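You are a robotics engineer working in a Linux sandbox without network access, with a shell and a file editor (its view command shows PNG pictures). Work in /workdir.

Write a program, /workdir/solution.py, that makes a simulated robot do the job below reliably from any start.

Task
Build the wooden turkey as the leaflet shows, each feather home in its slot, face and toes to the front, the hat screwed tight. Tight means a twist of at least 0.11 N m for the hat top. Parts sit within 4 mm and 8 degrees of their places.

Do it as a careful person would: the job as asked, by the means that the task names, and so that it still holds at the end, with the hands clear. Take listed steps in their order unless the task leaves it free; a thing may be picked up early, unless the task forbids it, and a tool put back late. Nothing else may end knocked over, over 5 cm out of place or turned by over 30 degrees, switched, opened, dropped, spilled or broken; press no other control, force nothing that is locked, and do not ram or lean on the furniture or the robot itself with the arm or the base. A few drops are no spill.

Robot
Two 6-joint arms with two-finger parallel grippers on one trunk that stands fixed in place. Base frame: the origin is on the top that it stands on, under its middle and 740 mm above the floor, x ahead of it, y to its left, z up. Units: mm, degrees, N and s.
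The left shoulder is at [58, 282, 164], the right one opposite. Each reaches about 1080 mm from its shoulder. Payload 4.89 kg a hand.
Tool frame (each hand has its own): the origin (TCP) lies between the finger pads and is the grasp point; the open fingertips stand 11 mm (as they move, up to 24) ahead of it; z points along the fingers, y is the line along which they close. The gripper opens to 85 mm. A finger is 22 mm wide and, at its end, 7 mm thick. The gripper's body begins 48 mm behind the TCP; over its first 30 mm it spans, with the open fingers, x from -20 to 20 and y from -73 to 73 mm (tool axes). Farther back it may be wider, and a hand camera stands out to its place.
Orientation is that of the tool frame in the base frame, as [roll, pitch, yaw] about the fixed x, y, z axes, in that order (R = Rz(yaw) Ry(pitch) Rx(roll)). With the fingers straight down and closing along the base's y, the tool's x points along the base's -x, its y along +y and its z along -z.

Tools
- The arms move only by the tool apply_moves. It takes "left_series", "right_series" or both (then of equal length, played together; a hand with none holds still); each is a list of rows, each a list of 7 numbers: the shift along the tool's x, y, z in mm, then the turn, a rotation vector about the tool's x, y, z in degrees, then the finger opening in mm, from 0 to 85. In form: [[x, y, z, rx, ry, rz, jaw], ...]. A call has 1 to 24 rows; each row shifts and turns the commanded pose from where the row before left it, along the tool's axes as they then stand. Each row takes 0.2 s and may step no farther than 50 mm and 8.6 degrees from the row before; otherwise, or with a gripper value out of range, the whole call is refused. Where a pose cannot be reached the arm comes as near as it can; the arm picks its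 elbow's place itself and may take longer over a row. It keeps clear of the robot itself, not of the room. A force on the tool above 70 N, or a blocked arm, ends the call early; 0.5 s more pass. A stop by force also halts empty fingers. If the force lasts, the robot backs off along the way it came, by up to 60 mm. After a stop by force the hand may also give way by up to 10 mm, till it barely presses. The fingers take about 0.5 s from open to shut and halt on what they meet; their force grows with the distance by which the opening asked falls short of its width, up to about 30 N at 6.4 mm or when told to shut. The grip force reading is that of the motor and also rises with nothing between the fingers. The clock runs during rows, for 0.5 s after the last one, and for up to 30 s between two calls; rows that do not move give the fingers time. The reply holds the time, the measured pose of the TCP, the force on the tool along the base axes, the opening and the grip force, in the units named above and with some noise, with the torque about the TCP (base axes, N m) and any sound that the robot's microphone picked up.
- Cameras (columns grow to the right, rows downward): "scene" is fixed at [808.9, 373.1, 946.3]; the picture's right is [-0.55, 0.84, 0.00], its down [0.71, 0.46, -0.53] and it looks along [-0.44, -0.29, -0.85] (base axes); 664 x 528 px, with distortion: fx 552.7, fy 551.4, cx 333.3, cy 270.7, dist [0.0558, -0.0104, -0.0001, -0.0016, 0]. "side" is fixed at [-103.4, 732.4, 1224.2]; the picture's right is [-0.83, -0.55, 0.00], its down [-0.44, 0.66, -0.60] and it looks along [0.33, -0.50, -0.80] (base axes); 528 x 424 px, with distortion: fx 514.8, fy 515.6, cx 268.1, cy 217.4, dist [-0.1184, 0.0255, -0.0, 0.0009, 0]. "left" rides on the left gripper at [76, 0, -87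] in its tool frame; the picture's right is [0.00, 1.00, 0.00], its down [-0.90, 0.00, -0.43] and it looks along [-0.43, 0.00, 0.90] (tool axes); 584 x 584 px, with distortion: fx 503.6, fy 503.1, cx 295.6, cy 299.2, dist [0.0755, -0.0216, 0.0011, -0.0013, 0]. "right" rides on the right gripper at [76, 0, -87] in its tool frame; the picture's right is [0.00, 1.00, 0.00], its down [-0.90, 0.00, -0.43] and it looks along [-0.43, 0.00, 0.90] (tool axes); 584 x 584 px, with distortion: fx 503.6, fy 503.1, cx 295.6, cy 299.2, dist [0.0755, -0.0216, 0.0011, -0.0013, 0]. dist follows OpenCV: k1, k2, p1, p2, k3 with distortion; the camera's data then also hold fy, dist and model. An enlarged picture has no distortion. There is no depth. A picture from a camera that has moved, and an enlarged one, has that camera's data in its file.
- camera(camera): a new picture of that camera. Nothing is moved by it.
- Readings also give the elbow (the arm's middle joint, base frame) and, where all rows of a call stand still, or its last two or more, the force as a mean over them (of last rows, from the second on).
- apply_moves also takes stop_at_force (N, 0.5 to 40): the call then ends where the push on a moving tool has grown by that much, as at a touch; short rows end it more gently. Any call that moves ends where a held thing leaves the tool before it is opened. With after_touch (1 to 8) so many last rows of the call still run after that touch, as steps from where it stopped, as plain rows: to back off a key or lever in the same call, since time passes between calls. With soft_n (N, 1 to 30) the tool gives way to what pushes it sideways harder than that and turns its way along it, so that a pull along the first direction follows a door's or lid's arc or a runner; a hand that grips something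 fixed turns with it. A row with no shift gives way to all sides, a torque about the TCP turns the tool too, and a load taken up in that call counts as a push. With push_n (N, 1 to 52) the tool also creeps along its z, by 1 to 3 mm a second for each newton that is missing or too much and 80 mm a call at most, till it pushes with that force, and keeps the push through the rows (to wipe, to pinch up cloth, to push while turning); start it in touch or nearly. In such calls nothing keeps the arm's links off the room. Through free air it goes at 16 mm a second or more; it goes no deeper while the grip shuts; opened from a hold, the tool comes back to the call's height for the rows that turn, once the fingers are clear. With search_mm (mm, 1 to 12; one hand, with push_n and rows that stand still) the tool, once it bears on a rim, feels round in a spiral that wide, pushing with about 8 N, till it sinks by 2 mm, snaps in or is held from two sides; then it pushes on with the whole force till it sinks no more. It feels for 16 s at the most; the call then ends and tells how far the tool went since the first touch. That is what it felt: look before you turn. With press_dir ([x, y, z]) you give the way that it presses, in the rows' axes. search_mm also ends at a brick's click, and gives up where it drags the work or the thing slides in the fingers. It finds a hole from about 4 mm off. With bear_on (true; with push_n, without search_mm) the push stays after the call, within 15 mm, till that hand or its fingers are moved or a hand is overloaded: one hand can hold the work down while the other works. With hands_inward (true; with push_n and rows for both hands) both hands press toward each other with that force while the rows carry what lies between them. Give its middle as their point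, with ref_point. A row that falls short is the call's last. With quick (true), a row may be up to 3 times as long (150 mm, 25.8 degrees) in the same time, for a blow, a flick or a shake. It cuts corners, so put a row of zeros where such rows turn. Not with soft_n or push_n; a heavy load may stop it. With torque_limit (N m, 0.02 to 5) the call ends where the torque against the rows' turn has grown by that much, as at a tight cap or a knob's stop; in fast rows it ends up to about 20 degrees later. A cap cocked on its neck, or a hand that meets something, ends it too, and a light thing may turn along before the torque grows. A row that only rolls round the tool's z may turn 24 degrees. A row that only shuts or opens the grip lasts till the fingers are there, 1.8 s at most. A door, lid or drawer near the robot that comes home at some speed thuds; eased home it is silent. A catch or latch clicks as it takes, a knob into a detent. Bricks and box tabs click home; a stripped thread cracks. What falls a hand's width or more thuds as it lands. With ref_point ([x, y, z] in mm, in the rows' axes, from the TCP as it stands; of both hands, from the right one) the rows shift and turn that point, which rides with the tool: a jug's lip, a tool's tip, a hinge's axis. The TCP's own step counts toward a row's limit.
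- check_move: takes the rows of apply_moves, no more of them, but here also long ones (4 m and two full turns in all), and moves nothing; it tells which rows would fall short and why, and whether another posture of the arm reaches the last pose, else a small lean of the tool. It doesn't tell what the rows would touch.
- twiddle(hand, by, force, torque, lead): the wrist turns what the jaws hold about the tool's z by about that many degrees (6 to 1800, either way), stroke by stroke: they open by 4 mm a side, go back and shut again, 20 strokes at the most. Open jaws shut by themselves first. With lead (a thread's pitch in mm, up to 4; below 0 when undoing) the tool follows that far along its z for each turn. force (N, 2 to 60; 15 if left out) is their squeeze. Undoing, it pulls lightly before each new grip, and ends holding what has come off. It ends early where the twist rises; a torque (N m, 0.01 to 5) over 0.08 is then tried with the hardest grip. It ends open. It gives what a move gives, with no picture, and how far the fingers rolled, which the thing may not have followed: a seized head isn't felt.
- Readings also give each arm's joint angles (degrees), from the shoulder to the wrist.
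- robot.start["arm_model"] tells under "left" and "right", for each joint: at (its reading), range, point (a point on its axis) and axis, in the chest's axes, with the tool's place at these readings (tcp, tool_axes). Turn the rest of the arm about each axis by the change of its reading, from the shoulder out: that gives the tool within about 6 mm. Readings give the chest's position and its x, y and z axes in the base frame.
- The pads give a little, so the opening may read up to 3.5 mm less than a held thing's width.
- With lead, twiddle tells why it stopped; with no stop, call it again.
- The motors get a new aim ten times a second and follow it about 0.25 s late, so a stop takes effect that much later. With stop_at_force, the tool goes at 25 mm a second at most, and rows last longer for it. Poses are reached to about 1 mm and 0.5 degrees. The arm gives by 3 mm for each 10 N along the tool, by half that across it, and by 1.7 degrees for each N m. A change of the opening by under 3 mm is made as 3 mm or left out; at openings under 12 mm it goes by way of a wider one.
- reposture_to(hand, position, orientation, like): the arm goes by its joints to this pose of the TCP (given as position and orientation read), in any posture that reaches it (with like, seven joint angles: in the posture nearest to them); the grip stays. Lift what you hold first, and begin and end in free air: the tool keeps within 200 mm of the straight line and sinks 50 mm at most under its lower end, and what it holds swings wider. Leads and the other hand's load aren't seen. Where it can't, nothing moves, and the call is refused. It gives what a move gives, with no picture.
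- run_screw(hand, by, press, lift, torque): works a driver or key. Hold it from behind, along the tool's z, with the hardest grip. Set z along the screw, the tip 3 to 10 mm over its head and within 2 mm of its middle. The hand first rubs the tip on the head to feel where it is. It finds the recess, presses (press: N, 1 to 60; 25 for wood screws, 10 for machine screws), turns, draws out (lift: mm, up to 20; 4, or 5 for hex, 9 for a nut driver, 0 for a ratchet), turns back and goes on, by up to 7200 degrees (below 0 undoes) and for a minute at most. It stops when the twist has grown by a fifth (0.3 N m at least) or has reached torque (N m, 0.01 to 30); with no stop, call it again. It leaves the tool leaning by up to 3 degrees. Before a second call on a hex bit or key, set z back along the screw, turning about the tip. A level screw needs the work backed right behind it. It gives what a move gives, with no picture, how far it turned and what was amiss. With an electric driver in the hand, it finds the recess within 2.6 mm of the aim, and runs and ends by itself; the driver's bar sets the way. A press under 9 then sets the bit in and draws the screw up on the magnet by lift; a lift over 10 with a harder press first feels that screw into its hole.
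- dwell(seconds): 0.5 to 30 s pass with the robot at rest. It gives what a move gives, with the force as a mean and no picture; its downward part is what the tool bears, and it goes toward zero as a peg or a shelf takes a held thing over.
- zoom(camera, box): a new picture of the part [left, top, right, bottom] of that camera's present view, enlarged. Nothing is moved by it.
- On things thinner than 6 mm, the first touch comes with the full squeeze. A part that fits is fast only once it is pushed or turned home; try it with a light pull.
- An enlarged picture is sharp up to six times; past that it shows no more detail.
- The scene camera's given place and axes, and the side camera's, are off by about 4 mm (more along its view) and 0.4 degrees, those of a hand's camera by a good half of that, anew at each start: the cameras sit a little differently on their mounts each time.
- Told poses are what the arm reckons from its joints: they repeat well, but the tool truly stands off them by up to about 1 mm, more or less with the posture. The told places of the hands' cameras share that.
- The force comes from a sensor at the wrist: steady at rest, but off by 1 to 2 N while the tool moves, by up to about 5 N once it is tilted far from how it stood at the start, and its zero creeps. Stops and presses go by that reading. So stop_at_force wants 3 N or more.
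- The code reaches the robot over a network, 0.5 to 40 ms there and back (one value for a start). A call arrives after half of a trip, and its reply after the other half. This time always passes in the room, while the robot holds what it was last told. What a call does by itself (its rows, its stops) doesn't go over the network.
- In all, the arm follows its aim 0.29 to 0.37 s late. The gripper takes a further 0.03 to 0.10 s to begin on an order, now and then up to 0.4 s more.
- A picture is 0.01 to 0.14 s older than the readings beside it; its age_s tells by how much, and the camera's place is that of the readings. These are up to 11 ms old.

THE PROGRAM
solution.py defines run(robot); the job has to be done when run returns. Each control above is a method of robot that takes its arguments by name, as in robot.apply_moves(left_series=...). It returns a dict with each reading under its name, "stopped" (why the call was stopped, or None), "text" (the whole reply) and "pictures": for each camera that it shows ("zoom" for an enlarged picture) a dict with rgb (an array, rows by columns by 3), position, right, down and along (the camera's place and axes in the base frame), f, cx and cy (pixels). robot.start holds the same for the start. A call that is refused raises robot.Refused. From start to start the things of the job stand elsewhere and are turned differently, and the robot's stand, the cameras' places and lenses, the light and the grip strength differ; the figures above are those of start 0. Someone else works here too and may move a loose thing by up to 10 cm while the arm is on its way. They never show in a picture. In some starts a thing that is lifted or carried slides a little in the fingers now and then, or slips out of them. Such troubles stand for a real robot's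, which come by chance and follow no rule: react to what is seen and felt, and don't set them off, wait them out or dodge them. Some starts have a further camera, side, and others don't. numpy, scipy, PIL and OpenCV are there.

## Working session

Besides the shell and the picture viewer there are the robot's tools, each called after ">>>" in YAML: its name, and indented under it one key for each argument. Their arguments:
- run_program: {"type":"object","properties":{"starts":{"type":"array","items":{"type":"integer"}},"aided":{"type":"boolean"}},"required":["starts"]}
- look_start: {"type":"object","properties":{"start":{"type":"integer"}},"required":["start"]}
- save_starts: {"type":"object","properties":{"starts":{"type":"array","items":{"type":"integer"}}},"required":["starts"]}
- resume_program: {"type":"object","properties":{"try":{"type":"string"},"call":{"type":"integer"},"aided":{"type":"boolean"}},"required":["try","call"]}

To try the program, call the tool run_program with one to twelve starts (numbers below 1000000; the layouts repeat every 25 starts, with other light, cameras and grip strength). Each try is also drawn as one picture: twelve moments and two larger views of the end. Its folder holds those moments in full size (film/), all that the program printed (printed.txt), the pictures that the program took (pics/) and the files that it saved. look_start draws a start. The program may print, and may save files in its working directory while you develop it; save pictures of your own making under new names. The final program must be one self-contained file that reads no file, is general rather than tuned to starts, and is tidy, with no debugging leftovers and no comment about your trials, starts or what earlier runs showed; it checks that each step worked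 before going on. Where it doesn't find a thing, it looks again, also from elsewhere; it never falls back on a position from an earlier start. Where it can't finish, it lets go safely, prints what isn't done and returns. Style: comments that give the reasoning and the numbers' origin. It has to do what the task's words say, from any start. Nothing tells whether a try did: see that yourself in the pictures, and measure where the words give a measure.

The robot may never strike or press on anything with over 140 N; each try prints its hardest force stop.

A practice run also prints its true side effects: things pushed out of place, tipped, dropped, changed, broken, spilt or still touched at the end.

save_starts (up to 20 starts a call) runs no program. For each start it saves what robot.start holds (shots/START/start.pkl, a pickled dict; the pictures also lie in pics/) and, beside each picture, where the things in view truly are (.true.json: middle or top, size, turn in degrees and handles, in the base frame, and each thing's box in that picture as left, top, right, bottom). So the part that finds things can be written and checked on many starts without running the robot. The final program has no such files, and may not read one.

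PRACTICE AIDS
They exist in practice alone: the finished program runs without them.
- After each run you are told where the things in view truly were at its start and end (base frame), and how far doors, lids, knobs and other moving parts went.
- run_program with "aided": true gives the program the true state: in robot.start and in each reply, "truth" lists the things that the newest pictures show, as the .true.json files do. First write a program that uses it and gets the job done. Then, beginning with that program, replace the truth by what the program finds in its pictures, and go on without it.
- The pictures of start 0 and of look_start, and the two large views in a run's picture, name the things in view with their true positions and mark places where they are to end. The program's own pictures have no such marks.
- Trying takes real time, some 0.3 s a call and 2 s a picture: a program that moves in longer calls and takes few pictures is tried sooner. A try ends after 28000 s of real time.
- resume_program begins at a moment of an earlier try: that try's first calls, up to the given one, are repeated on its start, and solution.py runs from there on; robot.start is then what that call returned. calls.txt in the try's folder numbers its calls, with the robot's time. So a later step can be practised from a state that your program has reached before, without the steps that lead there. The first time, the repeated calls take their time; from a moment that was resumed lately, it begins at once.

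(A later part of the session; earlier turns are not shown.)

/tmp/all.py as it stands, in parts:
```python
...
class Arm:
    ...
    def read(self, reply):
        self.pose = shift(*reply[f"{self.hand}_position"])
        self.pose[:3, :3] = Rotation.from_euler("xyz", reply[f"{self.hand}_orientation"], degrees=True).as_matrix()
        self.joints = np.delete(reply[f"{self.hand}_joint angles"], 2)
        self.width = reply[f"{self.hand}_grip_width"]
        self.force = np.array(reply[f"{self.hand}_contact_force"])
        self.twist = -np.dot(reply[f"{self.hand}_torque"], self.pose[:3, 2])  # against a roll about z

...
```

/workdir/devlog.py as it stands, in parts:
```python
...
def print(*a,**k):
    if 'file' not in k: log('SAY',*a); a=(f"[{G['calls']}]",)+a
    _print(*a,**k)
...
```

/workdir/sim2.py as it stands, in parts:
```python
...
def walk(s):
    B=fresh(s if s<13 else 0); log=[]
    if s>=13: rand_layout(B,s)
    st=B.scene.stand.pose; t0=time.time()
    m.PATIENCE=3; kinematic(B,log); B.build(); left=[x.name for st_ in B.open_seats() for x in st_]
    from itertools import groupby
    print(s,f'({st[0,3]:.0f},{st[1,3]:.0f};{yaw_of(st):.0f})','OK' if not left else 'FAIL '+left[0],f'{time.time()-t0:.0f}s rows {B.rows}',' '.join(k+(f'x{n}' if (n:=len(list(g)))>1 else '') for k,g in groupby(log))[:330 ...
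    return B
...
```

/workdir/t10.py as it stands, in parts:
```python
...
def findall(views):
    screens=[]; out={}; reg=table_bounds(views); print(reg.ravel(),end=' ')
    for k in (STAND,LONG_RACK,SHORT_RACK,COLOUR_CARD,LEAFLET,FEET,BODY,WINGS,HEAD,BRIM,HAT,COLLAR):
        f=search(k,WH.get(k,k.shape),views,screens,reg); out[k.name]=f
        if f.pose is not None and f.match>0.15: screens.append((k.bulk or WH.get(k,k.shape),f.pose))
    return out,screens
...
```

```bash
cd /workdir && sed -n '1,/^def tumbled_poses/p' src/f_search.py; awk 'length>120 {print FILENAME": "FNR": "length}' src/*.py; cat src/*.py > /tmp/all.py; python3 - <<'EOF'
import ast,re,collections
s=open('/tmp/all.py').read(); t=ast.parse(s)
names=collections.Counter(re.findall(r'[A-Za-z_]\w*',re.sub(r'#.*','',s)))
defs=set()
for n in ast.walk(t):
    if isinstance(n,(ast.FunctionDef,ast.ClassDef)): defs.add(n.name)
    if isinstance(n,ast.Name) and isinstance(n.ctx,ast.Store): defs.add(n.id)
    if isinstance(n,ast.Attribute) and isinstance(n.ctx,ast.Store): defs.add(n.attr)
    if isinstance(n,ast.arg): defs.add(n.arg)
    if isinstance(n,ast.alias): defs.add(n.asname or n.name)
print('once:',[d for d in defs if names[d]<2])
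EOF
```

```text
# ---------------------------------------------------------------- searching

def likeness(tints, colour):
    """How well tints go with a colour, from 0 to 1.

    Shade changes the brightness and gloss the saturation much more than either changes the hue."""
    brightness, *chroma = COLOURS[colour]
    saturation = math.hypot(*chroma)
    along = unit(np.add(chroma, 1e-6))
    off = tints[..., 1:] - np.float32(chroma)
    misfit = (((tints[..., 0] - brightness) / 0.3) ** 2 + (off @ along / (0.05 + 0.2 * saturation)) ** 2
              + (off @ (along[::-1] * [1, -1]) / (0.05 + 0.06 * saturation)) ** 2)
    return 1 / (1 + (misfit / 4) ** 2)


def colour_scores(kind, poses, views, masks):
    """For each pose, how far the views show the kind's colours where they should be."""
    scores = []
    for colour, points in kind.patches:
        places = placed(poses, points)
        total, count = 0.0, 0.0
        for view, mask in zip(views, masks):
            pixels, depths = view.project(places)
            seen = view.shows(pixels, depths, mask)
            if seen.any():
                total = total + np.sum(likeness(view.tints(pixels), colour) * seen, 1)
                count = count + seen.sum(1)
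        scores.append(np.zeros(len(poses)) + total / (count + 0.15 * len(points)))
    return 0.5 * scores[0] + 0.5 * np.mean(scores, 0)


def table_grid(region, cell, height):
    ranges = [np.arange(low, high, cell) for low, high in np.transpose(region)]
    return np.stack(np.meshgrid(*ranges, [height], indexing="ij"), -1)[:, :, 0]


def off_robot(spots):
    """How far spots on the table lie from the feet of the robot's mast and arms."""
    return np.min([np.linalg.norm(spots[..., :2] - ball[:2], axis=-1) - ball[3] - 10
                   for ball in (MAST[0], *(balls[0] for balls in PEDESTALS.values()))], 0)


def blobs(kind, rest, views, masks, region, most):
    """Places on the table where the kind's leading colour makes a blob of its size."""
    colour, points = kind.patches[0]
    inner, outer = kind.blob
    cell = float(np.clip(inner / 4, 2.5, 6))
    grid = table_grid(region, cell, apply(rest, points)[:, 2].mean())
    total, count = np.zeros((2,) + grid.shape[:2], np.float32)
    for view, mask in zip(views, masks):
        pixels, depths = view.project(grid)
        # Steep views count most, as they show a thing where it stands.
        weight = view.shows(pixels, depths, mask) * unit(view.pose[:3, 3] - grid)[..., 2] ** 4
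        total += weight * likeness(view.tints(pixels), colour)
        count += weight
    span = np.arange(-round(outer / cell) - 1, round(outer / cell) + 2) * cell
    radii = np.hypot(span, span[:, None])
    disc, rim = ((cv2.filter2D(total, -1, kernel / kernel.sum()) /
                  (cv2.filter2D(count, -1, kernel / kernel.sum()) + 0.1))
                 for kernel in (1.0 * (radii <= inner), 1.0 * (abs(radii - outer) <= cell)))
    contrast, places = disc - rim, []
    contrast[off_robot(grid) < inner] = 0
    while len(places) < most and contrast.max() > 0.15:
        places.append(grid[np.unravel_index(contrast.argmax(), contrast.shape)])
        contrast[np.linalg.norm(grid - places[-1], axis=-1) < max(outer * 0.7, 20)] = 0
    return places


def poses_round(kind, rest, place):
    """Poses to try for a blob, in groups of like yaw: (yaws, shifts, 4, 4)."""
    lead = apply(rest, kind.patches[0][1]).mean(0)
    period = kind.period if rest[2, 2] > 0.99 else 360
    span = np.linspace(-1, 1, 7) * max(kind.blob[0] * 0.4, 4)
    yaws = np.arange(0, period, 3 if kind.shape.radius > 80 else 15)
    poses = np.array([on_table(*place[:2], yaw) @ shift(-lead[0], -lead[1]) @ rest for yaw in yaws])
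    return poses[:, None] + np.array([shift(x, y) - np.eye(4) for x in span for y in span])


def fit_on_table(shape, pose, views, screens, reach, finest=0.4):
    """Fits a thing that keeps its way of lying: it may only slide and turn on the table."""
    middle = apply(pose, shape.middle)
    frame = shift(*middle[:2])
    return fit_pose(shape, pose, views, [3 * reach, 3 * reach, 0.4, 0.1, 0.1, 15], screens, reach, finest, frame)


def slide_onto_edges(shape, pose, views, screens, span, frame=None, turns=None):
    """The pose, slid by up to span mm and turned a little, at which most edges run the right way.

    It slides and turns in the x-y plane of frame, which is the table if left out."""
    if frame is None:
        frame = shift(*apply(pose, shape.middle)[:2])
        turns = np.linspace(-1, 1, 5) * min(math.degrees(span / 2 / shape.radius), 12)
    steps = np.linspace(-span, span, 13)
    slides = np.array([shift(x, y) for x in steps for y in steps])
    poses = np.vstack([frame @ slides @ turn(z=angle) @ inv(frame) @ pose for angle in turns])
    scores = np.zeros(len(poses))
    for view in views:
        trace = visible_edges(view, shape, pose, screens, most=120)
        if len(trace.points) > 5:
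            pixels, depths = view.project(placed(poses, trace.points))
            flow = view.sample(view.edge_flow(round(1 + span / 9 * np.median(trace.scale))), pixels)
            x, y = trace.across.T
            scores += (flow[..., 0] * (x * x - y * y) + flow[..., 1] * 2 * x * y) * view.shows(pixels, depths) @ trace.weight
    return poses[scores.argmax()]


def masks_of(views, screens, props=()):
    """Depth images in which the robot and the screens hide what they cover, and props what lies behind them."""
    masks = [view.depth.copy() for view in views]
    for view, mask in zip(views, masks):
        solids = [apply(pose, solid) for shape, pose in props for solid in shape.corners]
        for depth, index in sorted((-view.project(solid)[1].max(), index) for index, solid in enumerate(solids)):
            view.paint(mask, solids[index], -depth, rim=1)
        np.minimum(mask, view.depth, out=mask)
        for shape, pose in screens:
            for solid in shape.corners:
                view.paint(mask, apply(pose, solid), 0.0, rim=1)
    return masks


def search(kind, shape, views, masks, screens, region, rests, most):
    """The likeliest place of a thing in the region: a Fit whose match includes its colours."""
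    span = float(np.clip(shape.radius / 4, 8, 30))

    def tried(start):
        start = slide_onto_edges(shape, start, views, screens, span)
        fit = fit_on_table(shape, start, views, screens, span / 5 + 1, 0.7)
        fit.match *= colour_scores(kind, fit.pose[None], views, masks)[0] * fit.count / (fit.count + 15)
        return fit

    fits = [Fit(None, 0.0, 0.0)]
    for rest in rests:
        for place in blobs(kind, rest, views, masks, region, most):
            poses = poses_round(kind, rest, place)
            scores = colour_scores(kind, poses.reshape(-1, 4, 4), views, masks).reshape(poses.shape[:2])
            by_yaw = scores.max(1)
            for _ in range(4):
                yaw = by_yaw.argmax()
                if by_yaw[yaw] < max(0.3, 0.8 * scores.max(), best_of(fits).match):
                    break
                start = poses[yaw, scores[yaw].argmax()]
                fits.append(tried(start))
                by_yaw[[gap(start, pose)[1] < 20 for pose in poses[:, 0]]] = 0
    # An outline often fits nearly as well when it is turned by quarters, so these are tried too.
    best = best_of(fits)
    if best.pose is not None:
        middle = shift(*apply(best.pose, shape.middle if shape.radius > 45 else np.zeros(3))[:2])
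        fits += [tried(middle @ turn(z=yaw) @ inv(middle) @ best.pose) for yaw in range(0, kind.period, 90)]
    return best_of(fits)


@lru_cache(None)
def skin_of(shape, count=120):
    """Points spread evenly over a shape's surface, and the outward normals there."""
    points = surface_points(shape.corners, shape.radius / 12)
    planes = np.vstack(shape.planes)
    points = points[shape.distance(points) > -0.2]
    heights = abs(points @ planes[:, :3].T + planes[:, 3])
    chosen = np.random.default_rng(0).permutation(len(points))[:count]
    return points[chosen], planes[heights.argmin(1)[chosen], :3]


def tumbled_poses(kind, views, masks, region, obstacles, dice):
src/b_kin.py: 52: 124
src/e_vision.py: 26: 123
src/f_search.py: 105: 125
src/f_search.py: 186: 123
src/f_search.py: 195: 121
src/f_search.py: 203: 129
src/h_rig.py: 106: 121
src/j_plan.py: 36: 121
src/j_plan.py: 243: 124
src/j_plan.py: 329: 129
src/j_plan.py: 330: 124
src/j_plan.py: 370: 124
src/j_plan.py: 372: 144
src/k_job.py: 30: 122
src/k_job.py: 116: 121
src/k_job.py: 136: 121
src/l_build.py: 234: 123
src/l_build.py: 295: 121
once: []
```

```bash
cd /workdir && cat mk.sh && wc -l src/*.py && awk 'length>120 {print FILENAME": "FNR": "$0}' src/*.py
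```

```text
#!/bin/bash
cd /workdir; cat src/*.py "$@" > solution.py; python3 -m pyflakes solution.py 2>/dev/null | head; python3 -c "import ast;ast.parse(open('solution.py').read())"
    81 src/a_head.py
    97 src/b_kin.py
   111 src/c_shapes.py
   184 src/d_things.py
   134 src/d_z_robot.py
   212 src/e_vision.py
   222 src/f_search.py
   140 src/g_clear.py
   174 src/h_rig.py
   208 src/i_scene.py
   378 src/j_plan.py
   155 src/k_job.py
   402 src/l_build.py
  2498 total
src/b_kin.py: 52:     return UPPER_ARM * np.sin(shoulder) + FOREARM * np.sin(shoulder + elbow) + WRIST_LINK * np.cos(shoulder + elbow - wrist)
src/e_vision.py: 26:             seen, flat = (np.array([[f, 0, centre[0]], [0, fy, centre[1]], [0, 0, 1]]) for fy in (picture.get("fy", f), f))
src/f_search.py: 105:             scores += (flow[..., 0] * (x * x - y * y) + flow[..., 1] * 2 * x * y) * view.shows(pixels, depths) @ trace.weight
src/f_search.py: 186:         depth = np.min([places[:, ::4, 2]] + [other.distance(apply(inv(pose), places[:, ::4])) for other, pose in near], 0)
src/f_search.py: 195:         near = [(other, pose) for other, pose in obstacles if other.distance(apply(inv(pose), first)) < 2 * shape.radius]
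src/f_search.py: 203:             swarm[:, :3, :3] = Rotation.from_rotvec(dice.normal(0, 0.3 * spread, (len(swarm), 3))).as_matrix() @ swarm[:, :3, :3]
src/h_rig.py: 106:         """Goes straight toward a pose, from start if given, till it touches something. Returns how far short it ends."""
src/j_plan.py: 36:         return (grips_at((0, 0, top - 14), 8, 14, (0, 180)) + grips_at((0, 0, top - 6), 8, 6, (0, 180), SHORT_GRIP, (0,))
src/j_plan.py: 243:                         plans.append(Plan(arm, thing, grip, seat, cost + strain(place) + travel(place[1] - pick[1]) / 2000))
src/j_plan.py: 329:         points[:, 2] = np.minimum(points[:, 2] + np.min(thing.kind.shape.high - thing.kind.shape.low), thing.corners[:, 2].max())
src/j_plan.py: 330:         grips = [replace(grip, tool=inv(thing.pose) @ grip.tool, cost=grip.cost + np.linalg.norm(point - thing.middle) / 30)
src/j_plan.py: 370:             way = np.array([shift(*share * np.array([x, y])) @ stand.pose @ turn(z=share * yaw) for share in (0.3, 0.6, 1)])
src/j_plan.py: 372:             if scene.room_at(points, [stand, *scene.riders(stand)]).min() < 8 or np.any(points[:, :2] != np.clip(points[:, :2], *scene.region)):
src/k_job.py: 30:         lumps = np.vstack([gripper_lumps(opening, 10) for opening in {arm.opening, arm.opening if arm.load else arm.jaw}])
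src/k_job.py: 116:                 cost = (5 * hidden + 3 * alike + (across / 200) ** 2 + abs(lean - best_lean) / 20 + strain(posture[None])
src/k_job.py: 136:             closer += self.look_down_on(apply(fit.pose, shape.middle), shape.radius + 40, closer[::2], 35 * thing.fallen)
src/l_build.py: 234:             release = Planner(self.scene, [arm]).release_height(arm.hand, thing, inv(thing.local), arm.load_width, seat, 0)
src/l_build.py: 295:         needed = [scene.stand] + [each for thing in scene.things if thing.kind in wanted for each in (thing, thing.base)]
```

```bash
cd /workdir && cat src/a_head.py src/b_kin.py src/c_shapes.py src/d_things.py
```

```text
"""Builds the wooden turkey."""
import math
from collections import deque
from contextlib import suppress
from dataclasses import dataclass, replace
from functools import lru_cache
from itertools import chain, pairwise, product, takewhile

import cv2
import numpy as np
from scipy.optimize import linear_sum_assignment
from scipy.sparse.csgraph import dijkstra
from scipy.spatial import ConvexHull
from scipy.spatial.transform import Rotation


# ---------------------------------------------------------------- poses
# A pose is a 4 x 4 matrix; lengths are in mm and angles in degrees.

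X, Y, Z = np.eye(3)


def shift(x=0.0, y=0.0, z=0.0):
    pose = np.eye(4)
    pose[:3, 3] = x, y, z
    return pose


def turn(x=0.0, y=0.0, z=0.0):
    """The turn by a rotation vector."""
    pose = np.eye(4)
    pose[:3, :3] = cv2.Rodrigues(np.radians([float(x), float(y), float(z)]))[0]
    return pose


def inv(pose):
    out = np.eye(4)
    out[:3, :3] = pose[:3, :3].T
    out[:3, 3] = -pose[:3, :3].T @ pose[:3, 3]
    return out


def apply(pose, points):
    return np.asarray(points, float) @ pose[:3, :3].T + pose[:3, 3]


def placed(poses, points):
    """The points under each of n poses: (n, points, 3)."""
    return np.asarray(points, float) @ poses[:, :3, :3].transpose(0, 2, 1) + poses[:, None, :3, 3]


def step_between(a, b):
    """Shift and rotation vector that lead from pose a to pose b, in a's axes."""
    rel = inv(a) @ b
    return np.r_[rel[:3, 3], Rotation.from_matrix(rel[:3, :3]).as_rotvec(degrees=True)]


def stepped(step):
    return shift(*step[:3]) @ turn(*step[3:])


def gap(a, b):
    """Distance and angle between two poses."""
    step = step_between(a, b)
    return np.linalg.norm(step[:3]), np.linalg.norm(step[3:])


def on_table(x, y, yaw=0.0, z=0.0):
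    return shift(x, y, z) @ turn(z=yaw)


def yaw_of(pose):
    return math.degrees(math.atan2(pose[1, 0], pose[0, 0]))


def unit(v):
    v = np.asarray(v, float)
    return v / np.maximum(np.linalg.norm(v, axis=-1, keepdims=True), 1e-9)


DOWN = turn(y=180)  # the tool with its fingers straight down


# ---------------------------------------------------------------- arms
# The link lengths are read off robot.start["arm_model"]. The right arm is the left one's
# mirror image. Joint vectors leave out the third joint, which is locked.

HANDS = ("left", "right")
MIRROR = np.diag([1.0, -1.0, 1.0, 1.0])
BASE = np.array([60.0, 420.0, 164.0])
UPPER_ARM, FOREARM, WRIST_LINK, TOOL_LENGTH = 425.0, 392.0, 100.0, 242.0
SHOULDER_OUT, ELBOW_IN, WRIST_OUT = 138.0, 131.0, 127.0
# The joints' ranges less a margin; the elbow and the wrist also stay off their
# stretched postures, where small steps of the tool need large ones of the joints.
JOINT_LOW = np.array([-165.0, -90.0, 14.0, -62.0, 14.0, -171.0])
JOINT_HIGH = np.array([165.0, 108.0, 160.0, 268.0, 166.0, 171.0])
LEAST_AHEAD = 90.0  # with the wrist nearer over the column than this, the column would have to whirl
CAMERA_AT = np.array([76.0, 0.0, -87.0])  # the hand camera in the tool frame
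CAMERA_LEAN = 25.5  # its view leans toward the fingers by this angle


def other(hand):
    return HANDS[hand == "left"]


def turns_about(axis, angles):
    return Rotation.from_rotvec(np.outer(angles, axis), degrees=True).as_matrix()


def forward(hand, joints):
    """For n joint vectors: the 8 points from base to TCP (n, 8, 3) and the tool's poses."""
    q = np.atleast_2d(joints)
    column = turns_about(Z, -q[:, 0])
    upper = column @ turns_about(Y, q[:, 1])
    fore = upper @ turns_about(Y, q[:, 2])
    wrist = fore @ turns_about(Y, -q[:, 3])
    tool = wrist @ turns_about(X, q[:, 4] - 90) @ turns_about(Z, q[:, 5]) @ DOWN[:3, :3]
    side = column[:, :, 1]
    links = [np.tile(BASE, (len(q), 1)), -SHOULDER_OUT * side, UPPER_ARM * upper[:, :, 2],
             ELBOW_IN * side, FOREARM * fore[:, :, 2], -WRIST_OUT * side,
             WRIST_LINK * wrist[:, :, 0], TOOL_LENGTH * tool[:, :, 2]]
    points = np.cumsum(np.stack(links, 1), 1)
    poses = np.tile(np.eye(4), (len(q), 1, 1))
    poses[:, :3, :3], poses[:, :3, 3] = tool, points[:, -1]
    if hand == "right":
        return points * [1, -1, 1], MIRROR @ poses @ MIRROR
    return points, poses


def wrist_ahead(joints):
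    """How far the wrist stands ahead of the column, in the arm's plane."""
    _, shoulder, elbow, wrist = np.radians(np.atleast_2d(joints)[:, :4].T)
    return UPPER_ARM * np.sin(shoulder) + FOREARM * np.sin(shoulder + elbow) + WRIST_LINK * np.cos(shoulder + elbow - wrist)


def inverse(hand, pose):
    """The joints for a tool pose, with elbow and wrist as at the start; None if out of reach."""
    if hand == "right":
        pose = MIRROR @ pose @ MIRROR
    wrist = pose[:3, 3] - TOOL_LENGTH * pose[:3, 2] - BASE
    offset = SHOULDER_OUT - ELBOW_IN + WRIST_OUT
    ahead = wrist[0] ** 2 + wrist[1] ** 2 - offset ** 2
    if ahead < LEAST_AHEAD ** 2:
        return None
    ahead = math.sqrt(ahead)
    heading = math.atan2(wrist[1], wrist[0]) + math.atan2(offset, ahead)
    rest = turn(z=-math.degrees(heading)) @ pose @ DOWN
    pitch = math.atan2(rest[0, 2], rest[2, 2])
    x, z = ahead - WRIST_LINK * math.cos(pitch), wrist[2] + WRIST_LINK * math.sin(pitch)
    bend = (x * x + z * z - UPPER_ARM ** 2 - FOREARM ** 2) / (2 * UPPER_ARM * FOREARM)
    if abs(bend) > 1:
        return None
    elbow = math.acos(bend)
    shoulder = math.atan2(x, z) - math.atan2(FOREARM * math.sin(elbow), UPPER_ARM + FOREARM * bend)
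    q = np.degrees([-heading, shoulder, elbow, shoulder + elbow - pitch,
                    math.acos(np.clip(rest[1, 2], -1, 1)), math.atan2(rest[1, 0], rest[1, 1])])
    return q if np.all(q >= JOINT_LOW) and np.all(q <= JOINT_HIGH) else None


def aimed_at(target, distance, heading, lean):
    """The tool pose whose camera sees target from that distance.

    The view leans from straight down by lean, toward the direction heading."""
    pose = turn(z=heading) @ turn(y=CAMERA_LEAN - lean) @ DOWN
    along = pose[:3, :3] @ turn(y=-CAMERA_LEAN)[:3, 2]
    pose[:3, 3] = np.asarray(target) - distance * along - pose[:3, :3] @ CAMERA_AT
    return pose


def looking(eye, target, heading):
    """The tool pose with the camera at eye, aimed at target, the picture's foot toward heading."""
    along = unit(np.subtract(target, eye))
    right = unit(np.cross(turn(z=heading)[:3, 0], along))
    pose = np.eye(4)
    pose[:3, :3] = np.c_[np.cross(right, along), right, along]
    pose = pose @ turn(y=CAMERA_LEAN)
    pose[:3, 3] = eye - pose[:3, :3] @ CAMERA_AT
    return pose


# ---------------------------------------------------------------- shapes

class Shape:
    """A rigid thing as convex solids, with sample points along all edges that a camera may see.

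    marks are closed lines that lie on a face (rims of holes), each with that face's normal."""

    def __init__(self, solids, marks=(), pitch=2.0):
        hulls = [ConvexHull(np.asarray(solid, float)) for solid in solids]
        self.marks = list(marks)
        self.corners = [hull.points[hull.vertices] for hull in hulls]
        self.planes = [np.unique(hull.equations.round(5), axis=0) for hull in hulls]
        everything = np.vstack(self.corners)
        self.low, self.high = everything.min(0), everything.max(0)
        self.middle = (self.low + self.high) / 2
        self.radius = np.linalg.norm(everything - self.middle, axis=1).max()
        samples = []
        for index, hull in enumerate(hulls):
            rows = np.vstack([self.along(*edge, pitch) for edge in self.hull_edges(hull)])
            for planes in self.planes[:index] + self.planes[index + 1:]:  # seams are no edges
                rows = rows[(rows[:, :3] @ planes[:, :3].T + planes[:, 3]).max(1) > 0.3]
            samples.append(rows)
        for loop, normal in marks:
            samples += [self.along(a, b, normal, normal, min(pitch, 1.5))
                        for a, b in zip(loop, np.roll(loop, -1, 0))]
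        samples = np.vstack(samples)
        self.points, self.tangents, self.normal_a, self.normal_b = np.split(samples[:, :12], 4, 1)
        self.length = samples[:, 12]
        bend = np.sum(self.normal_a * self.normal_b, 1)
        self.is_mark, self.is_crease = bend > 0.999999, bend < 0.8

    @staticmethod
    def hull_edges(hull):
        normals = hull.equations[:, :3]
        for face, (corners, neighbours) in enumerate(zip(hull.simplices, hull.neighbors)):
            for k, neighbour in enumerate(neighbours):
                if neighbour > face and normals[face] @ normals[neighbour] < 0.9999:
                    a, b = hull.points[np.delete(corners, k)]
                    yield a, b, normals[face], normals[neighbour]

    @staticmethod
    def along(a, b, normal_a, normal_b, pitch):
        length = np.linalg.norm(b - a)
        count = max(1, round(length / pitch))
        points = a + np.outer((np.arange(count) + 0.5) / count, b - a)
        return np.c_[points, np.tile(np.r_[(b - a) / length, normal_a, normal_b, length / count], (count, 1))]

    def inner_points(self, count=60):
        """Points spread through the solids and up to 2.5 mm from their faces."""
        points = np.random.default_rng(0).uniform(self.low, self.high, (200 * count, 3))
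        return points[self.distance(points) < -2.5][:count]

    def distance(self, points):
        """About how far points lie outside; never more than they truly do."""
        outside = np.min([(points @ planes[:, :3].T + planes[:, 3]).max(-1) for planes in self.planes], 0)
        boxed = np.linalg.norm(points - np.clip(points, self.low, self.high), axis=-1)
        return np.where(boxed > 0, np.maximum(outside, boxed), outside)

    def hides(self, eye, points):
        """Which of the points lie behind this shape as seen from eye (both in its frame)."""
        rays = points - eye
        reach = np.linalg.norm(rays, axis=1)
        rays = rays / reach[:, None]
        toward = self.middle - eye
        near = np.flatnonzero((toward @ toward - (rays @ toward) ** 2 < self.radius ** 2))
        hidden = np.zeros(len(points), bool)
        for planes in self.planes if len(near) else ():
            slope = rays[near] @ planes[:, :3].T
            # The solids are shrunk a little, so that they do not hide their own outline.
            cut = -(planes[:, :3] @ eye + planes[:, 3] + 0.15) / np.where(abs(slope) < 1e-9, 1e-9, slope)
            enter = np.where(slope < 0, cut, 0).max(1)
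            leave = np.where(slope >= 0, cut, np.inf).min(1)
            hidden[near] |= enter < np.minimum(leave, reach[near])
        return hidden


def block(x, y, z):
    """The corners of a box, given its ranges."""
    return np.array([(a, b, c) for a in x for b in y for c in z], float)


def slab(outline, axis, faces):
    """A flat outline, drawn out along one axis between two faces."""
    return np.vstack([np.insert(np.asarray(outline, float), axis, face, 1) for face in faces])


def ring(radius, z, count=36):
    angles = np.arange(count) * 2 * np.pi / count
    return np.c_[radius * np.cos(angles), radius * np.sin(angles), np.full(count, z)]


def lathed(profile, count=36):
    return np.vstack([ring(radius, z, count) for radius, z in profile])


def barrel(radius, end_radius, height):
    """The profile of an ellipsoid with flat ends."""
    return [(math.sqrt(radius ** 2 - (radius ** 2 - end_radius ** 2) * t * t), (t + 1) * height / 2)
            for t in (-1, -0.82, -0.6, -0.33, 0, 0.33, 0.6, 0.82, 1)]


def opening(pose, x, y):
    """The rim of an x by y hole in the face that pose's z stands on."""
    return apply(pose, np.array([(-x, -y, 0), (x, -y, 0), (x, y, 0), (-x, y, 0)]) / 2), pose[:3, 2]


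def mirrored(half):
    """A whole outline from its half at x > 0."""
    return [(sign * x, y) for x, y in half for sign in (-1, 1)]


# ---------------------------------------------------------------- the kit
# All sizes were measured in enlarged pictures of the parts.

BASE_TOP, HUB_RADIUS, POST_Y, SHOULDER_TOP, STUD_TOP = 20.0, 70.0, -43.0, 142.0, 163.0
BACK_ROW, FRONT_ROW = 63.0, 27.0
QUILL, SLOT_DEPTH = 31.0, 22.0
RACK_TOP, RACK_FLOOR = 25.0, 7.0
HOLE = 10.8  # the square holes; the post is 10 mm wide
WATTLE = np.array([3.7, -21.5, 7.0])  # its middle, in the head's frame
STAND_RIM = [(x, y, BASE_TOP / 2) for x, y in ((-110, -90), (110, -90), (110, 90), (-110, 90), (-110, -90))]


def slot_pose(row, angle):
    """A slot's mouth in the stand's frame (x across, y to the back); its z points out of it."""
    return shift(0, row, BASE_TOP) @ turn(y=angle) @ shift(z=HUB_RADIUS)


def stand_shape():
    base = np.vstack([block((-110, 110), (-90, 90), (1.5, BASE_TOP - 1.5)),
                      block((-108.5, 108.5), (-88.5, 88.5), (0, BASE_TOP))])
    arc = [slot_pose(0, angle)[[0, 2], 3] for angle in range(-90, 91, 5)]
    post = block((-5, 5), (POST_Y - 5, POST_Y + 5), (BASE_TOP, SHOULDER_TOP))
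    stud = lathed([(2.9, SHOULDER_TOP), (2.9, STUD_TOP - 1), (1.9, STUD_TOP)], 12) + [0, POST_Y, 0]
    slots = [opening(slot_pose(row, angle) @ shift(z=-0.1), 10.4, 8.4)
             for row, last in ((BACK_ROW, 54), (FRONT_ROW, 45)) for angle in range(-last, last + 1, 18)]
    return Shape([base, slab(arc, 1, (13, 77)), post, stud], slots, pitch=3.0)


def feather_shape(length, width):
    """Its origin is the quill's tip, z runs up the feather and y through it."""
    blade = [(5 + (width / 2 - 5) * wide if wide > 0 else 2, QUILL + (length - QUILL) * up)
             for up, wide in ((0.16, 0.32), (0.4, 0.71), (0.55, 0.91), (0.71, 1), (0.81, 0.96),
                              (0.9, 0.68), (0.97, 0.27), (1, 0))]
    quill = [(3.5, 0), (5, 1.5), (5, QUILL)]
    return Shape([slab(mirrored(half), 1, (-4, 4)) for half in (blade + quill[2:], quill)])


def rack_shape(length, places):
    holes = [opening(shift(x, y, RACK_TOP), 11, 9) for x, y in places]
    return Shape([block((-length / 2, length / 2), (-52, 52), (0, RACK_TOP))], holes, pitch=3.0)


def square_holes(height, under=0.0):
    return [opening(shift(z=height), HOLE, HOLE), opening(shift(z=under) @ turn(x=180), HOLE, HOLE)]


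# The parts for the post have their origin on the hole's axis in their lowest face, and
# their front toward -y, as they sit on the stand.

def feet_shape():
    pieces = [mirrored([(20, 16), (27, -12), (27.3, -16)])]
    for side in (-1, 1):
        pieces += [[(side * x, y) for x, y in piece] for piece in (
            [(12, -16), (27.3, -16), (28.3, -28), (10.5, -29)], [(23, -28), (28.3, -28), (28.8, -36.5)],
            [(16, -28.7), (23, -28.3), (20, -42.5)], [(10.5, -29), (16, -28.7), (9.2, -39.5)])]
    return Shape([slab(piece, 2, (0, 10)) for piece in pieces], square_holes(10), pitch=1.5)


def wings_shape():
    outline = mirrored([(14, 48), (24, 36), (27, 20), (20, 0)])
    plates = [slab(outline, 0, (side * 31, side * 39)) for side in (-1, 1)]
    return Shape([block((-31, 31), (-14, 14), (40, 48))] + plates, square_holes(48, 40))


def head_shape():
    beak = apply(shift(0, -18, 17) @ turn(x=90), lathed([(5.7, 0), (0.6, 15)], 8))
    eyes = [apply(shift(side * 7.7, -18, 26) @ turn(x=90), lathed([(4.4, -0.5), (4.4, 1.5), (2.5, 3.3)], 8))
            for side in (-1, 1)]
    wattle = lathed([(1, -6), (2.5, -3.5), (3, 0), (2.5, 3.5), (1, 6)], 8) + WATTLE
    return Shape([lathed(barrel(21, 12, 36)), beak, wattle] + eyes, square_holes(36), pitch=1.5)


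def on_card(spots):
    """Points of a card's print (to the right of its middle, up from its foot); it leans by 30."""
    return np.array([(up / 2, -right, 2 + 0.866 * up) for right, up in spots])


def card_shape(width, height):
    face = on_card([(right, up) for right in (-width / 2, width / 2) for up in (0, height)])
    return Shape([np.vstack([face, face + [2, 0, -1]])], pitch=6.0)


# Colours are logarithms relative to the grey table top: brightness, red over green and green
# over blue. They are means over many pictures, in which the table stands for white.
COLOURS = {
    "oak": (-0.68, 0.40, 0.54), "pine": (-0.50, 0.23, 0.37), "brown": (-0.79, 0.29, 0.20),
    "dark brown": (-0.90, 0.18, 0.11), "black": (-1.08, 0.01, -0.02), "white": (0.08, 0.03, 0.03),
    "table": (0, 0, 0), "hole": (-1.2, 0.03, 0.05), "beak": (-0.45, 0.16, 0.62), "feet": (-0.54, 0.65, 0.65),
    "paper": (0.12, 0.02, 0.03), "printed oak": (-1.0, 0.37, 0.31), "printed pine": (-0.25, 0.19, 0.22),
    "red": (-0.65, 0.90, 0.08), "orange": (-0.41, 0.62, 0.58), "yellow": (-0.30, 0.20, 1.03),
    "green": (-0.62, -0.42, 0.48), "purple": (-0.55, 0.35, -0.53), "cream": (0.08, 0.05, 0.12),
    "blue": (-0.57, -0.28, -0.47)}


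@dataclass(eq=False)
class Kind:
    """What a thing looks like."""
    name: str
    shape: Shape
    patches: list  # (colour, points that show it); the first one leads the search
    blob: tuple  # radii of a disc that this colour fills and of a ring that it leaves free
    period: int = 360  # it looks the same again after this turn about its z
    bulk: Shape = None  # the room that it takes, where that differs from its shape
    falls: tuple = (np.eye(4),)  # the turns in which it may come to lie on the table
    tells: tuple = ()  # further patches, which tell its ends apart once it has fallen

    @property
    def rests(self):
        corners = np.vstack(self.shape.corners)
        return [shift(z=-apply(fall, corners)[:, 2].min()) @ fall for fall in self.falls]

    @property
    def colour(self):
        return self.patches[0][0]

    @property
    def leans(self):
        """A flat thing may also come to lie aslant, with one end on another thing."""
        return np.min(self.shape.high - self.shape.low) <= 10


def plain_kind(name, shape, colour, blob, period=360, extra=()):
    return Kind(name, shape, [(colour, shape.inner_points())] + list(extra), blob, period)


def card_kind(name, width, height, patches, blob):
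    shape = card_shape(width, height)
    margin = [(side * (width / 2 - 5), up) for side in (-1, 1) for up in range(15, height, 30)]
    foot = block((0, 0.62 * height), (-width / 2, width / 2), (0, 3))  # under its struts
    return Kind(name, shape, [(colour, on_card(spots)) for colour, spots in patches + [("paper", margin)]],
                blob, bulk=Shape([np.vstack([shape.corners[0], foot])], pitch=50.0))


LONG_PLACES = [(x, -32) for x in (-84, -28, 28, 84)] + [(x, 32) for x in (-56, 0, 56)]
SHORT_PLACES = [(x, -32) for x in (-60, -12, 36)] + [(x, 32) for x in (-36, 12, 60)]
LONG_SHAPE, SHORT_SHAPE = feather_shape(135, 36), feather_shape(88, 28)

STAND = plain_kind("stand", stand_shape(), "oak", (75, 150))
LONG_RACK = plain_kind("long rack", rack_shape(212, LONG_PLACES), "pine", (50, 120))
SHORT_RACK = plain_kind("short rack", rack_shape(164, SHORT_PLACES), "pine", (50, 100), 180)
LEAFLET = card_kind("leaflet", 420, 305, [
    ("printed oak", [(right, up) for right in (126, 138, 172, 182) for up in (23, 35, 46)]),
    ("printed oak", [(-180, 203), (-150, 197), (-125, 207), (-140, 228), (20, 26), (60, 20), (80, 30)]),
    ("printed pine", [(-185, 105), (-120, 110), (-130, 122), (-90, 105), (20, 105)])], (16, 50))
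COLOUR_CARD = card_kind("colour card", 300, 225, [
    ("oak", [(-45, 18), (45, 18), (0, 15), (0, 35), (0, 62), (-30, 48), (30, 48)]),
    ("red", [(-110, 98), (110, 98), (-97, 88), (97, 88)]), ("green", [(0, 145), (0, 165)]),
    ("yellow", [(-44, 152), (44, 152)]), ("blue", [(-15, 115), (15, 115)])], (20, 75))

FEET = plain_kind("feet", feet_shape(), "feet", (20, 42))
BODY = plain_kind("body", Shape([lathed(barrel(29, 18, 56))], square_holes(56)), "brown", (23, 40), 90)
WINGS = plain_kind("wings", wings_shape(), "dark brown", (22, 55), 180)
COLLAR = Kind("collar", Shape([lathed([(14.4, 0), (16, 2), (16, 12), (14.4, 14)])], square_holes(14), 1.5),
              [("hole", ring(2, 14, 4)), ("white", ring(11, 14, 12))], (4, 11), 90)
HEAD = plain_kind("head", head_shape(), "brown", (16, 31),
                  extra=[("beak", np.array([(0, -24, 17), (0, -27, 17)]))])
BRIM = plain_kind("brim", Shape([lathed([(26, 0), (26, 8)])], [(ring(4.3, 8, 12), Z), (ring(4.3, 0, 12), -Z)]),
                  "black", (22, 33), 1)
HAT = Kind("hat", Shape([lathed([(16, 0), (16, 9.7), (13.6, 26.8), (12.6, 27.8)])], pitch=1.5),
           [("black", lathed([(9, 16), (9, 24), (3, 22)], 8))], (11, 25), 1)
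ON_SIDE, ON_HEAD = turn(x=90), turn(x=180)
BODY.falls += (ON_SIDE,)
COLLAR.falls += (ON_SIDE,)
WINGS.falls += ON_HEAD, turn(y=90), turn(x=101), turn(x=130)  # the last two: on the plates' rims
HEAD.falls += ON_HEAD, *(ON_SIDE @ turn(z=roll) for roll in range(50, 311, 37))  # it rolls till its beak touches
HEAD.tells += (("red", WATTLE + np.outer([-3, 0], Z)),)
HAT.falls += ON_HEAD, ON_SIDE
RACK_PLACES = {LONG_RACK: LONG_PLACES, SHORT_RACK: SHORT_PLACES}


def fan(size, shape, colours):
    # A feather has some 3 mm of play at its top, so the gripper may brush it.
    core = Shape([solid * [0.85, 0.1, 0.965] for solid in shape.corners], pitch=50.0)
    kinds = {colour: Kind(f"{size} {colour} feather", shape, [(colour, shape.inner_points())], (11, 42), 180,
                          core, (np.eye(4), ON_SIDE)) for colour in colours}
    return [kinds[colour] for colour in colours]


# Each rack's feathers from one end of their row to the other, as the colour card shows them.
FAN = {LONG_RACK: fan("long", LONG_SHAPE, ("red", "orange", "yellow", "green", "yellow", "orange", "red")),
       SHORT_RACK: fan("short", SHORT_SHAPE, ("purple", "cream", "blue", "blue", "cream", "purple"))}
FEATHERS = FAN[LONG_RACK] + FAN[SHORT_RACK]
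```

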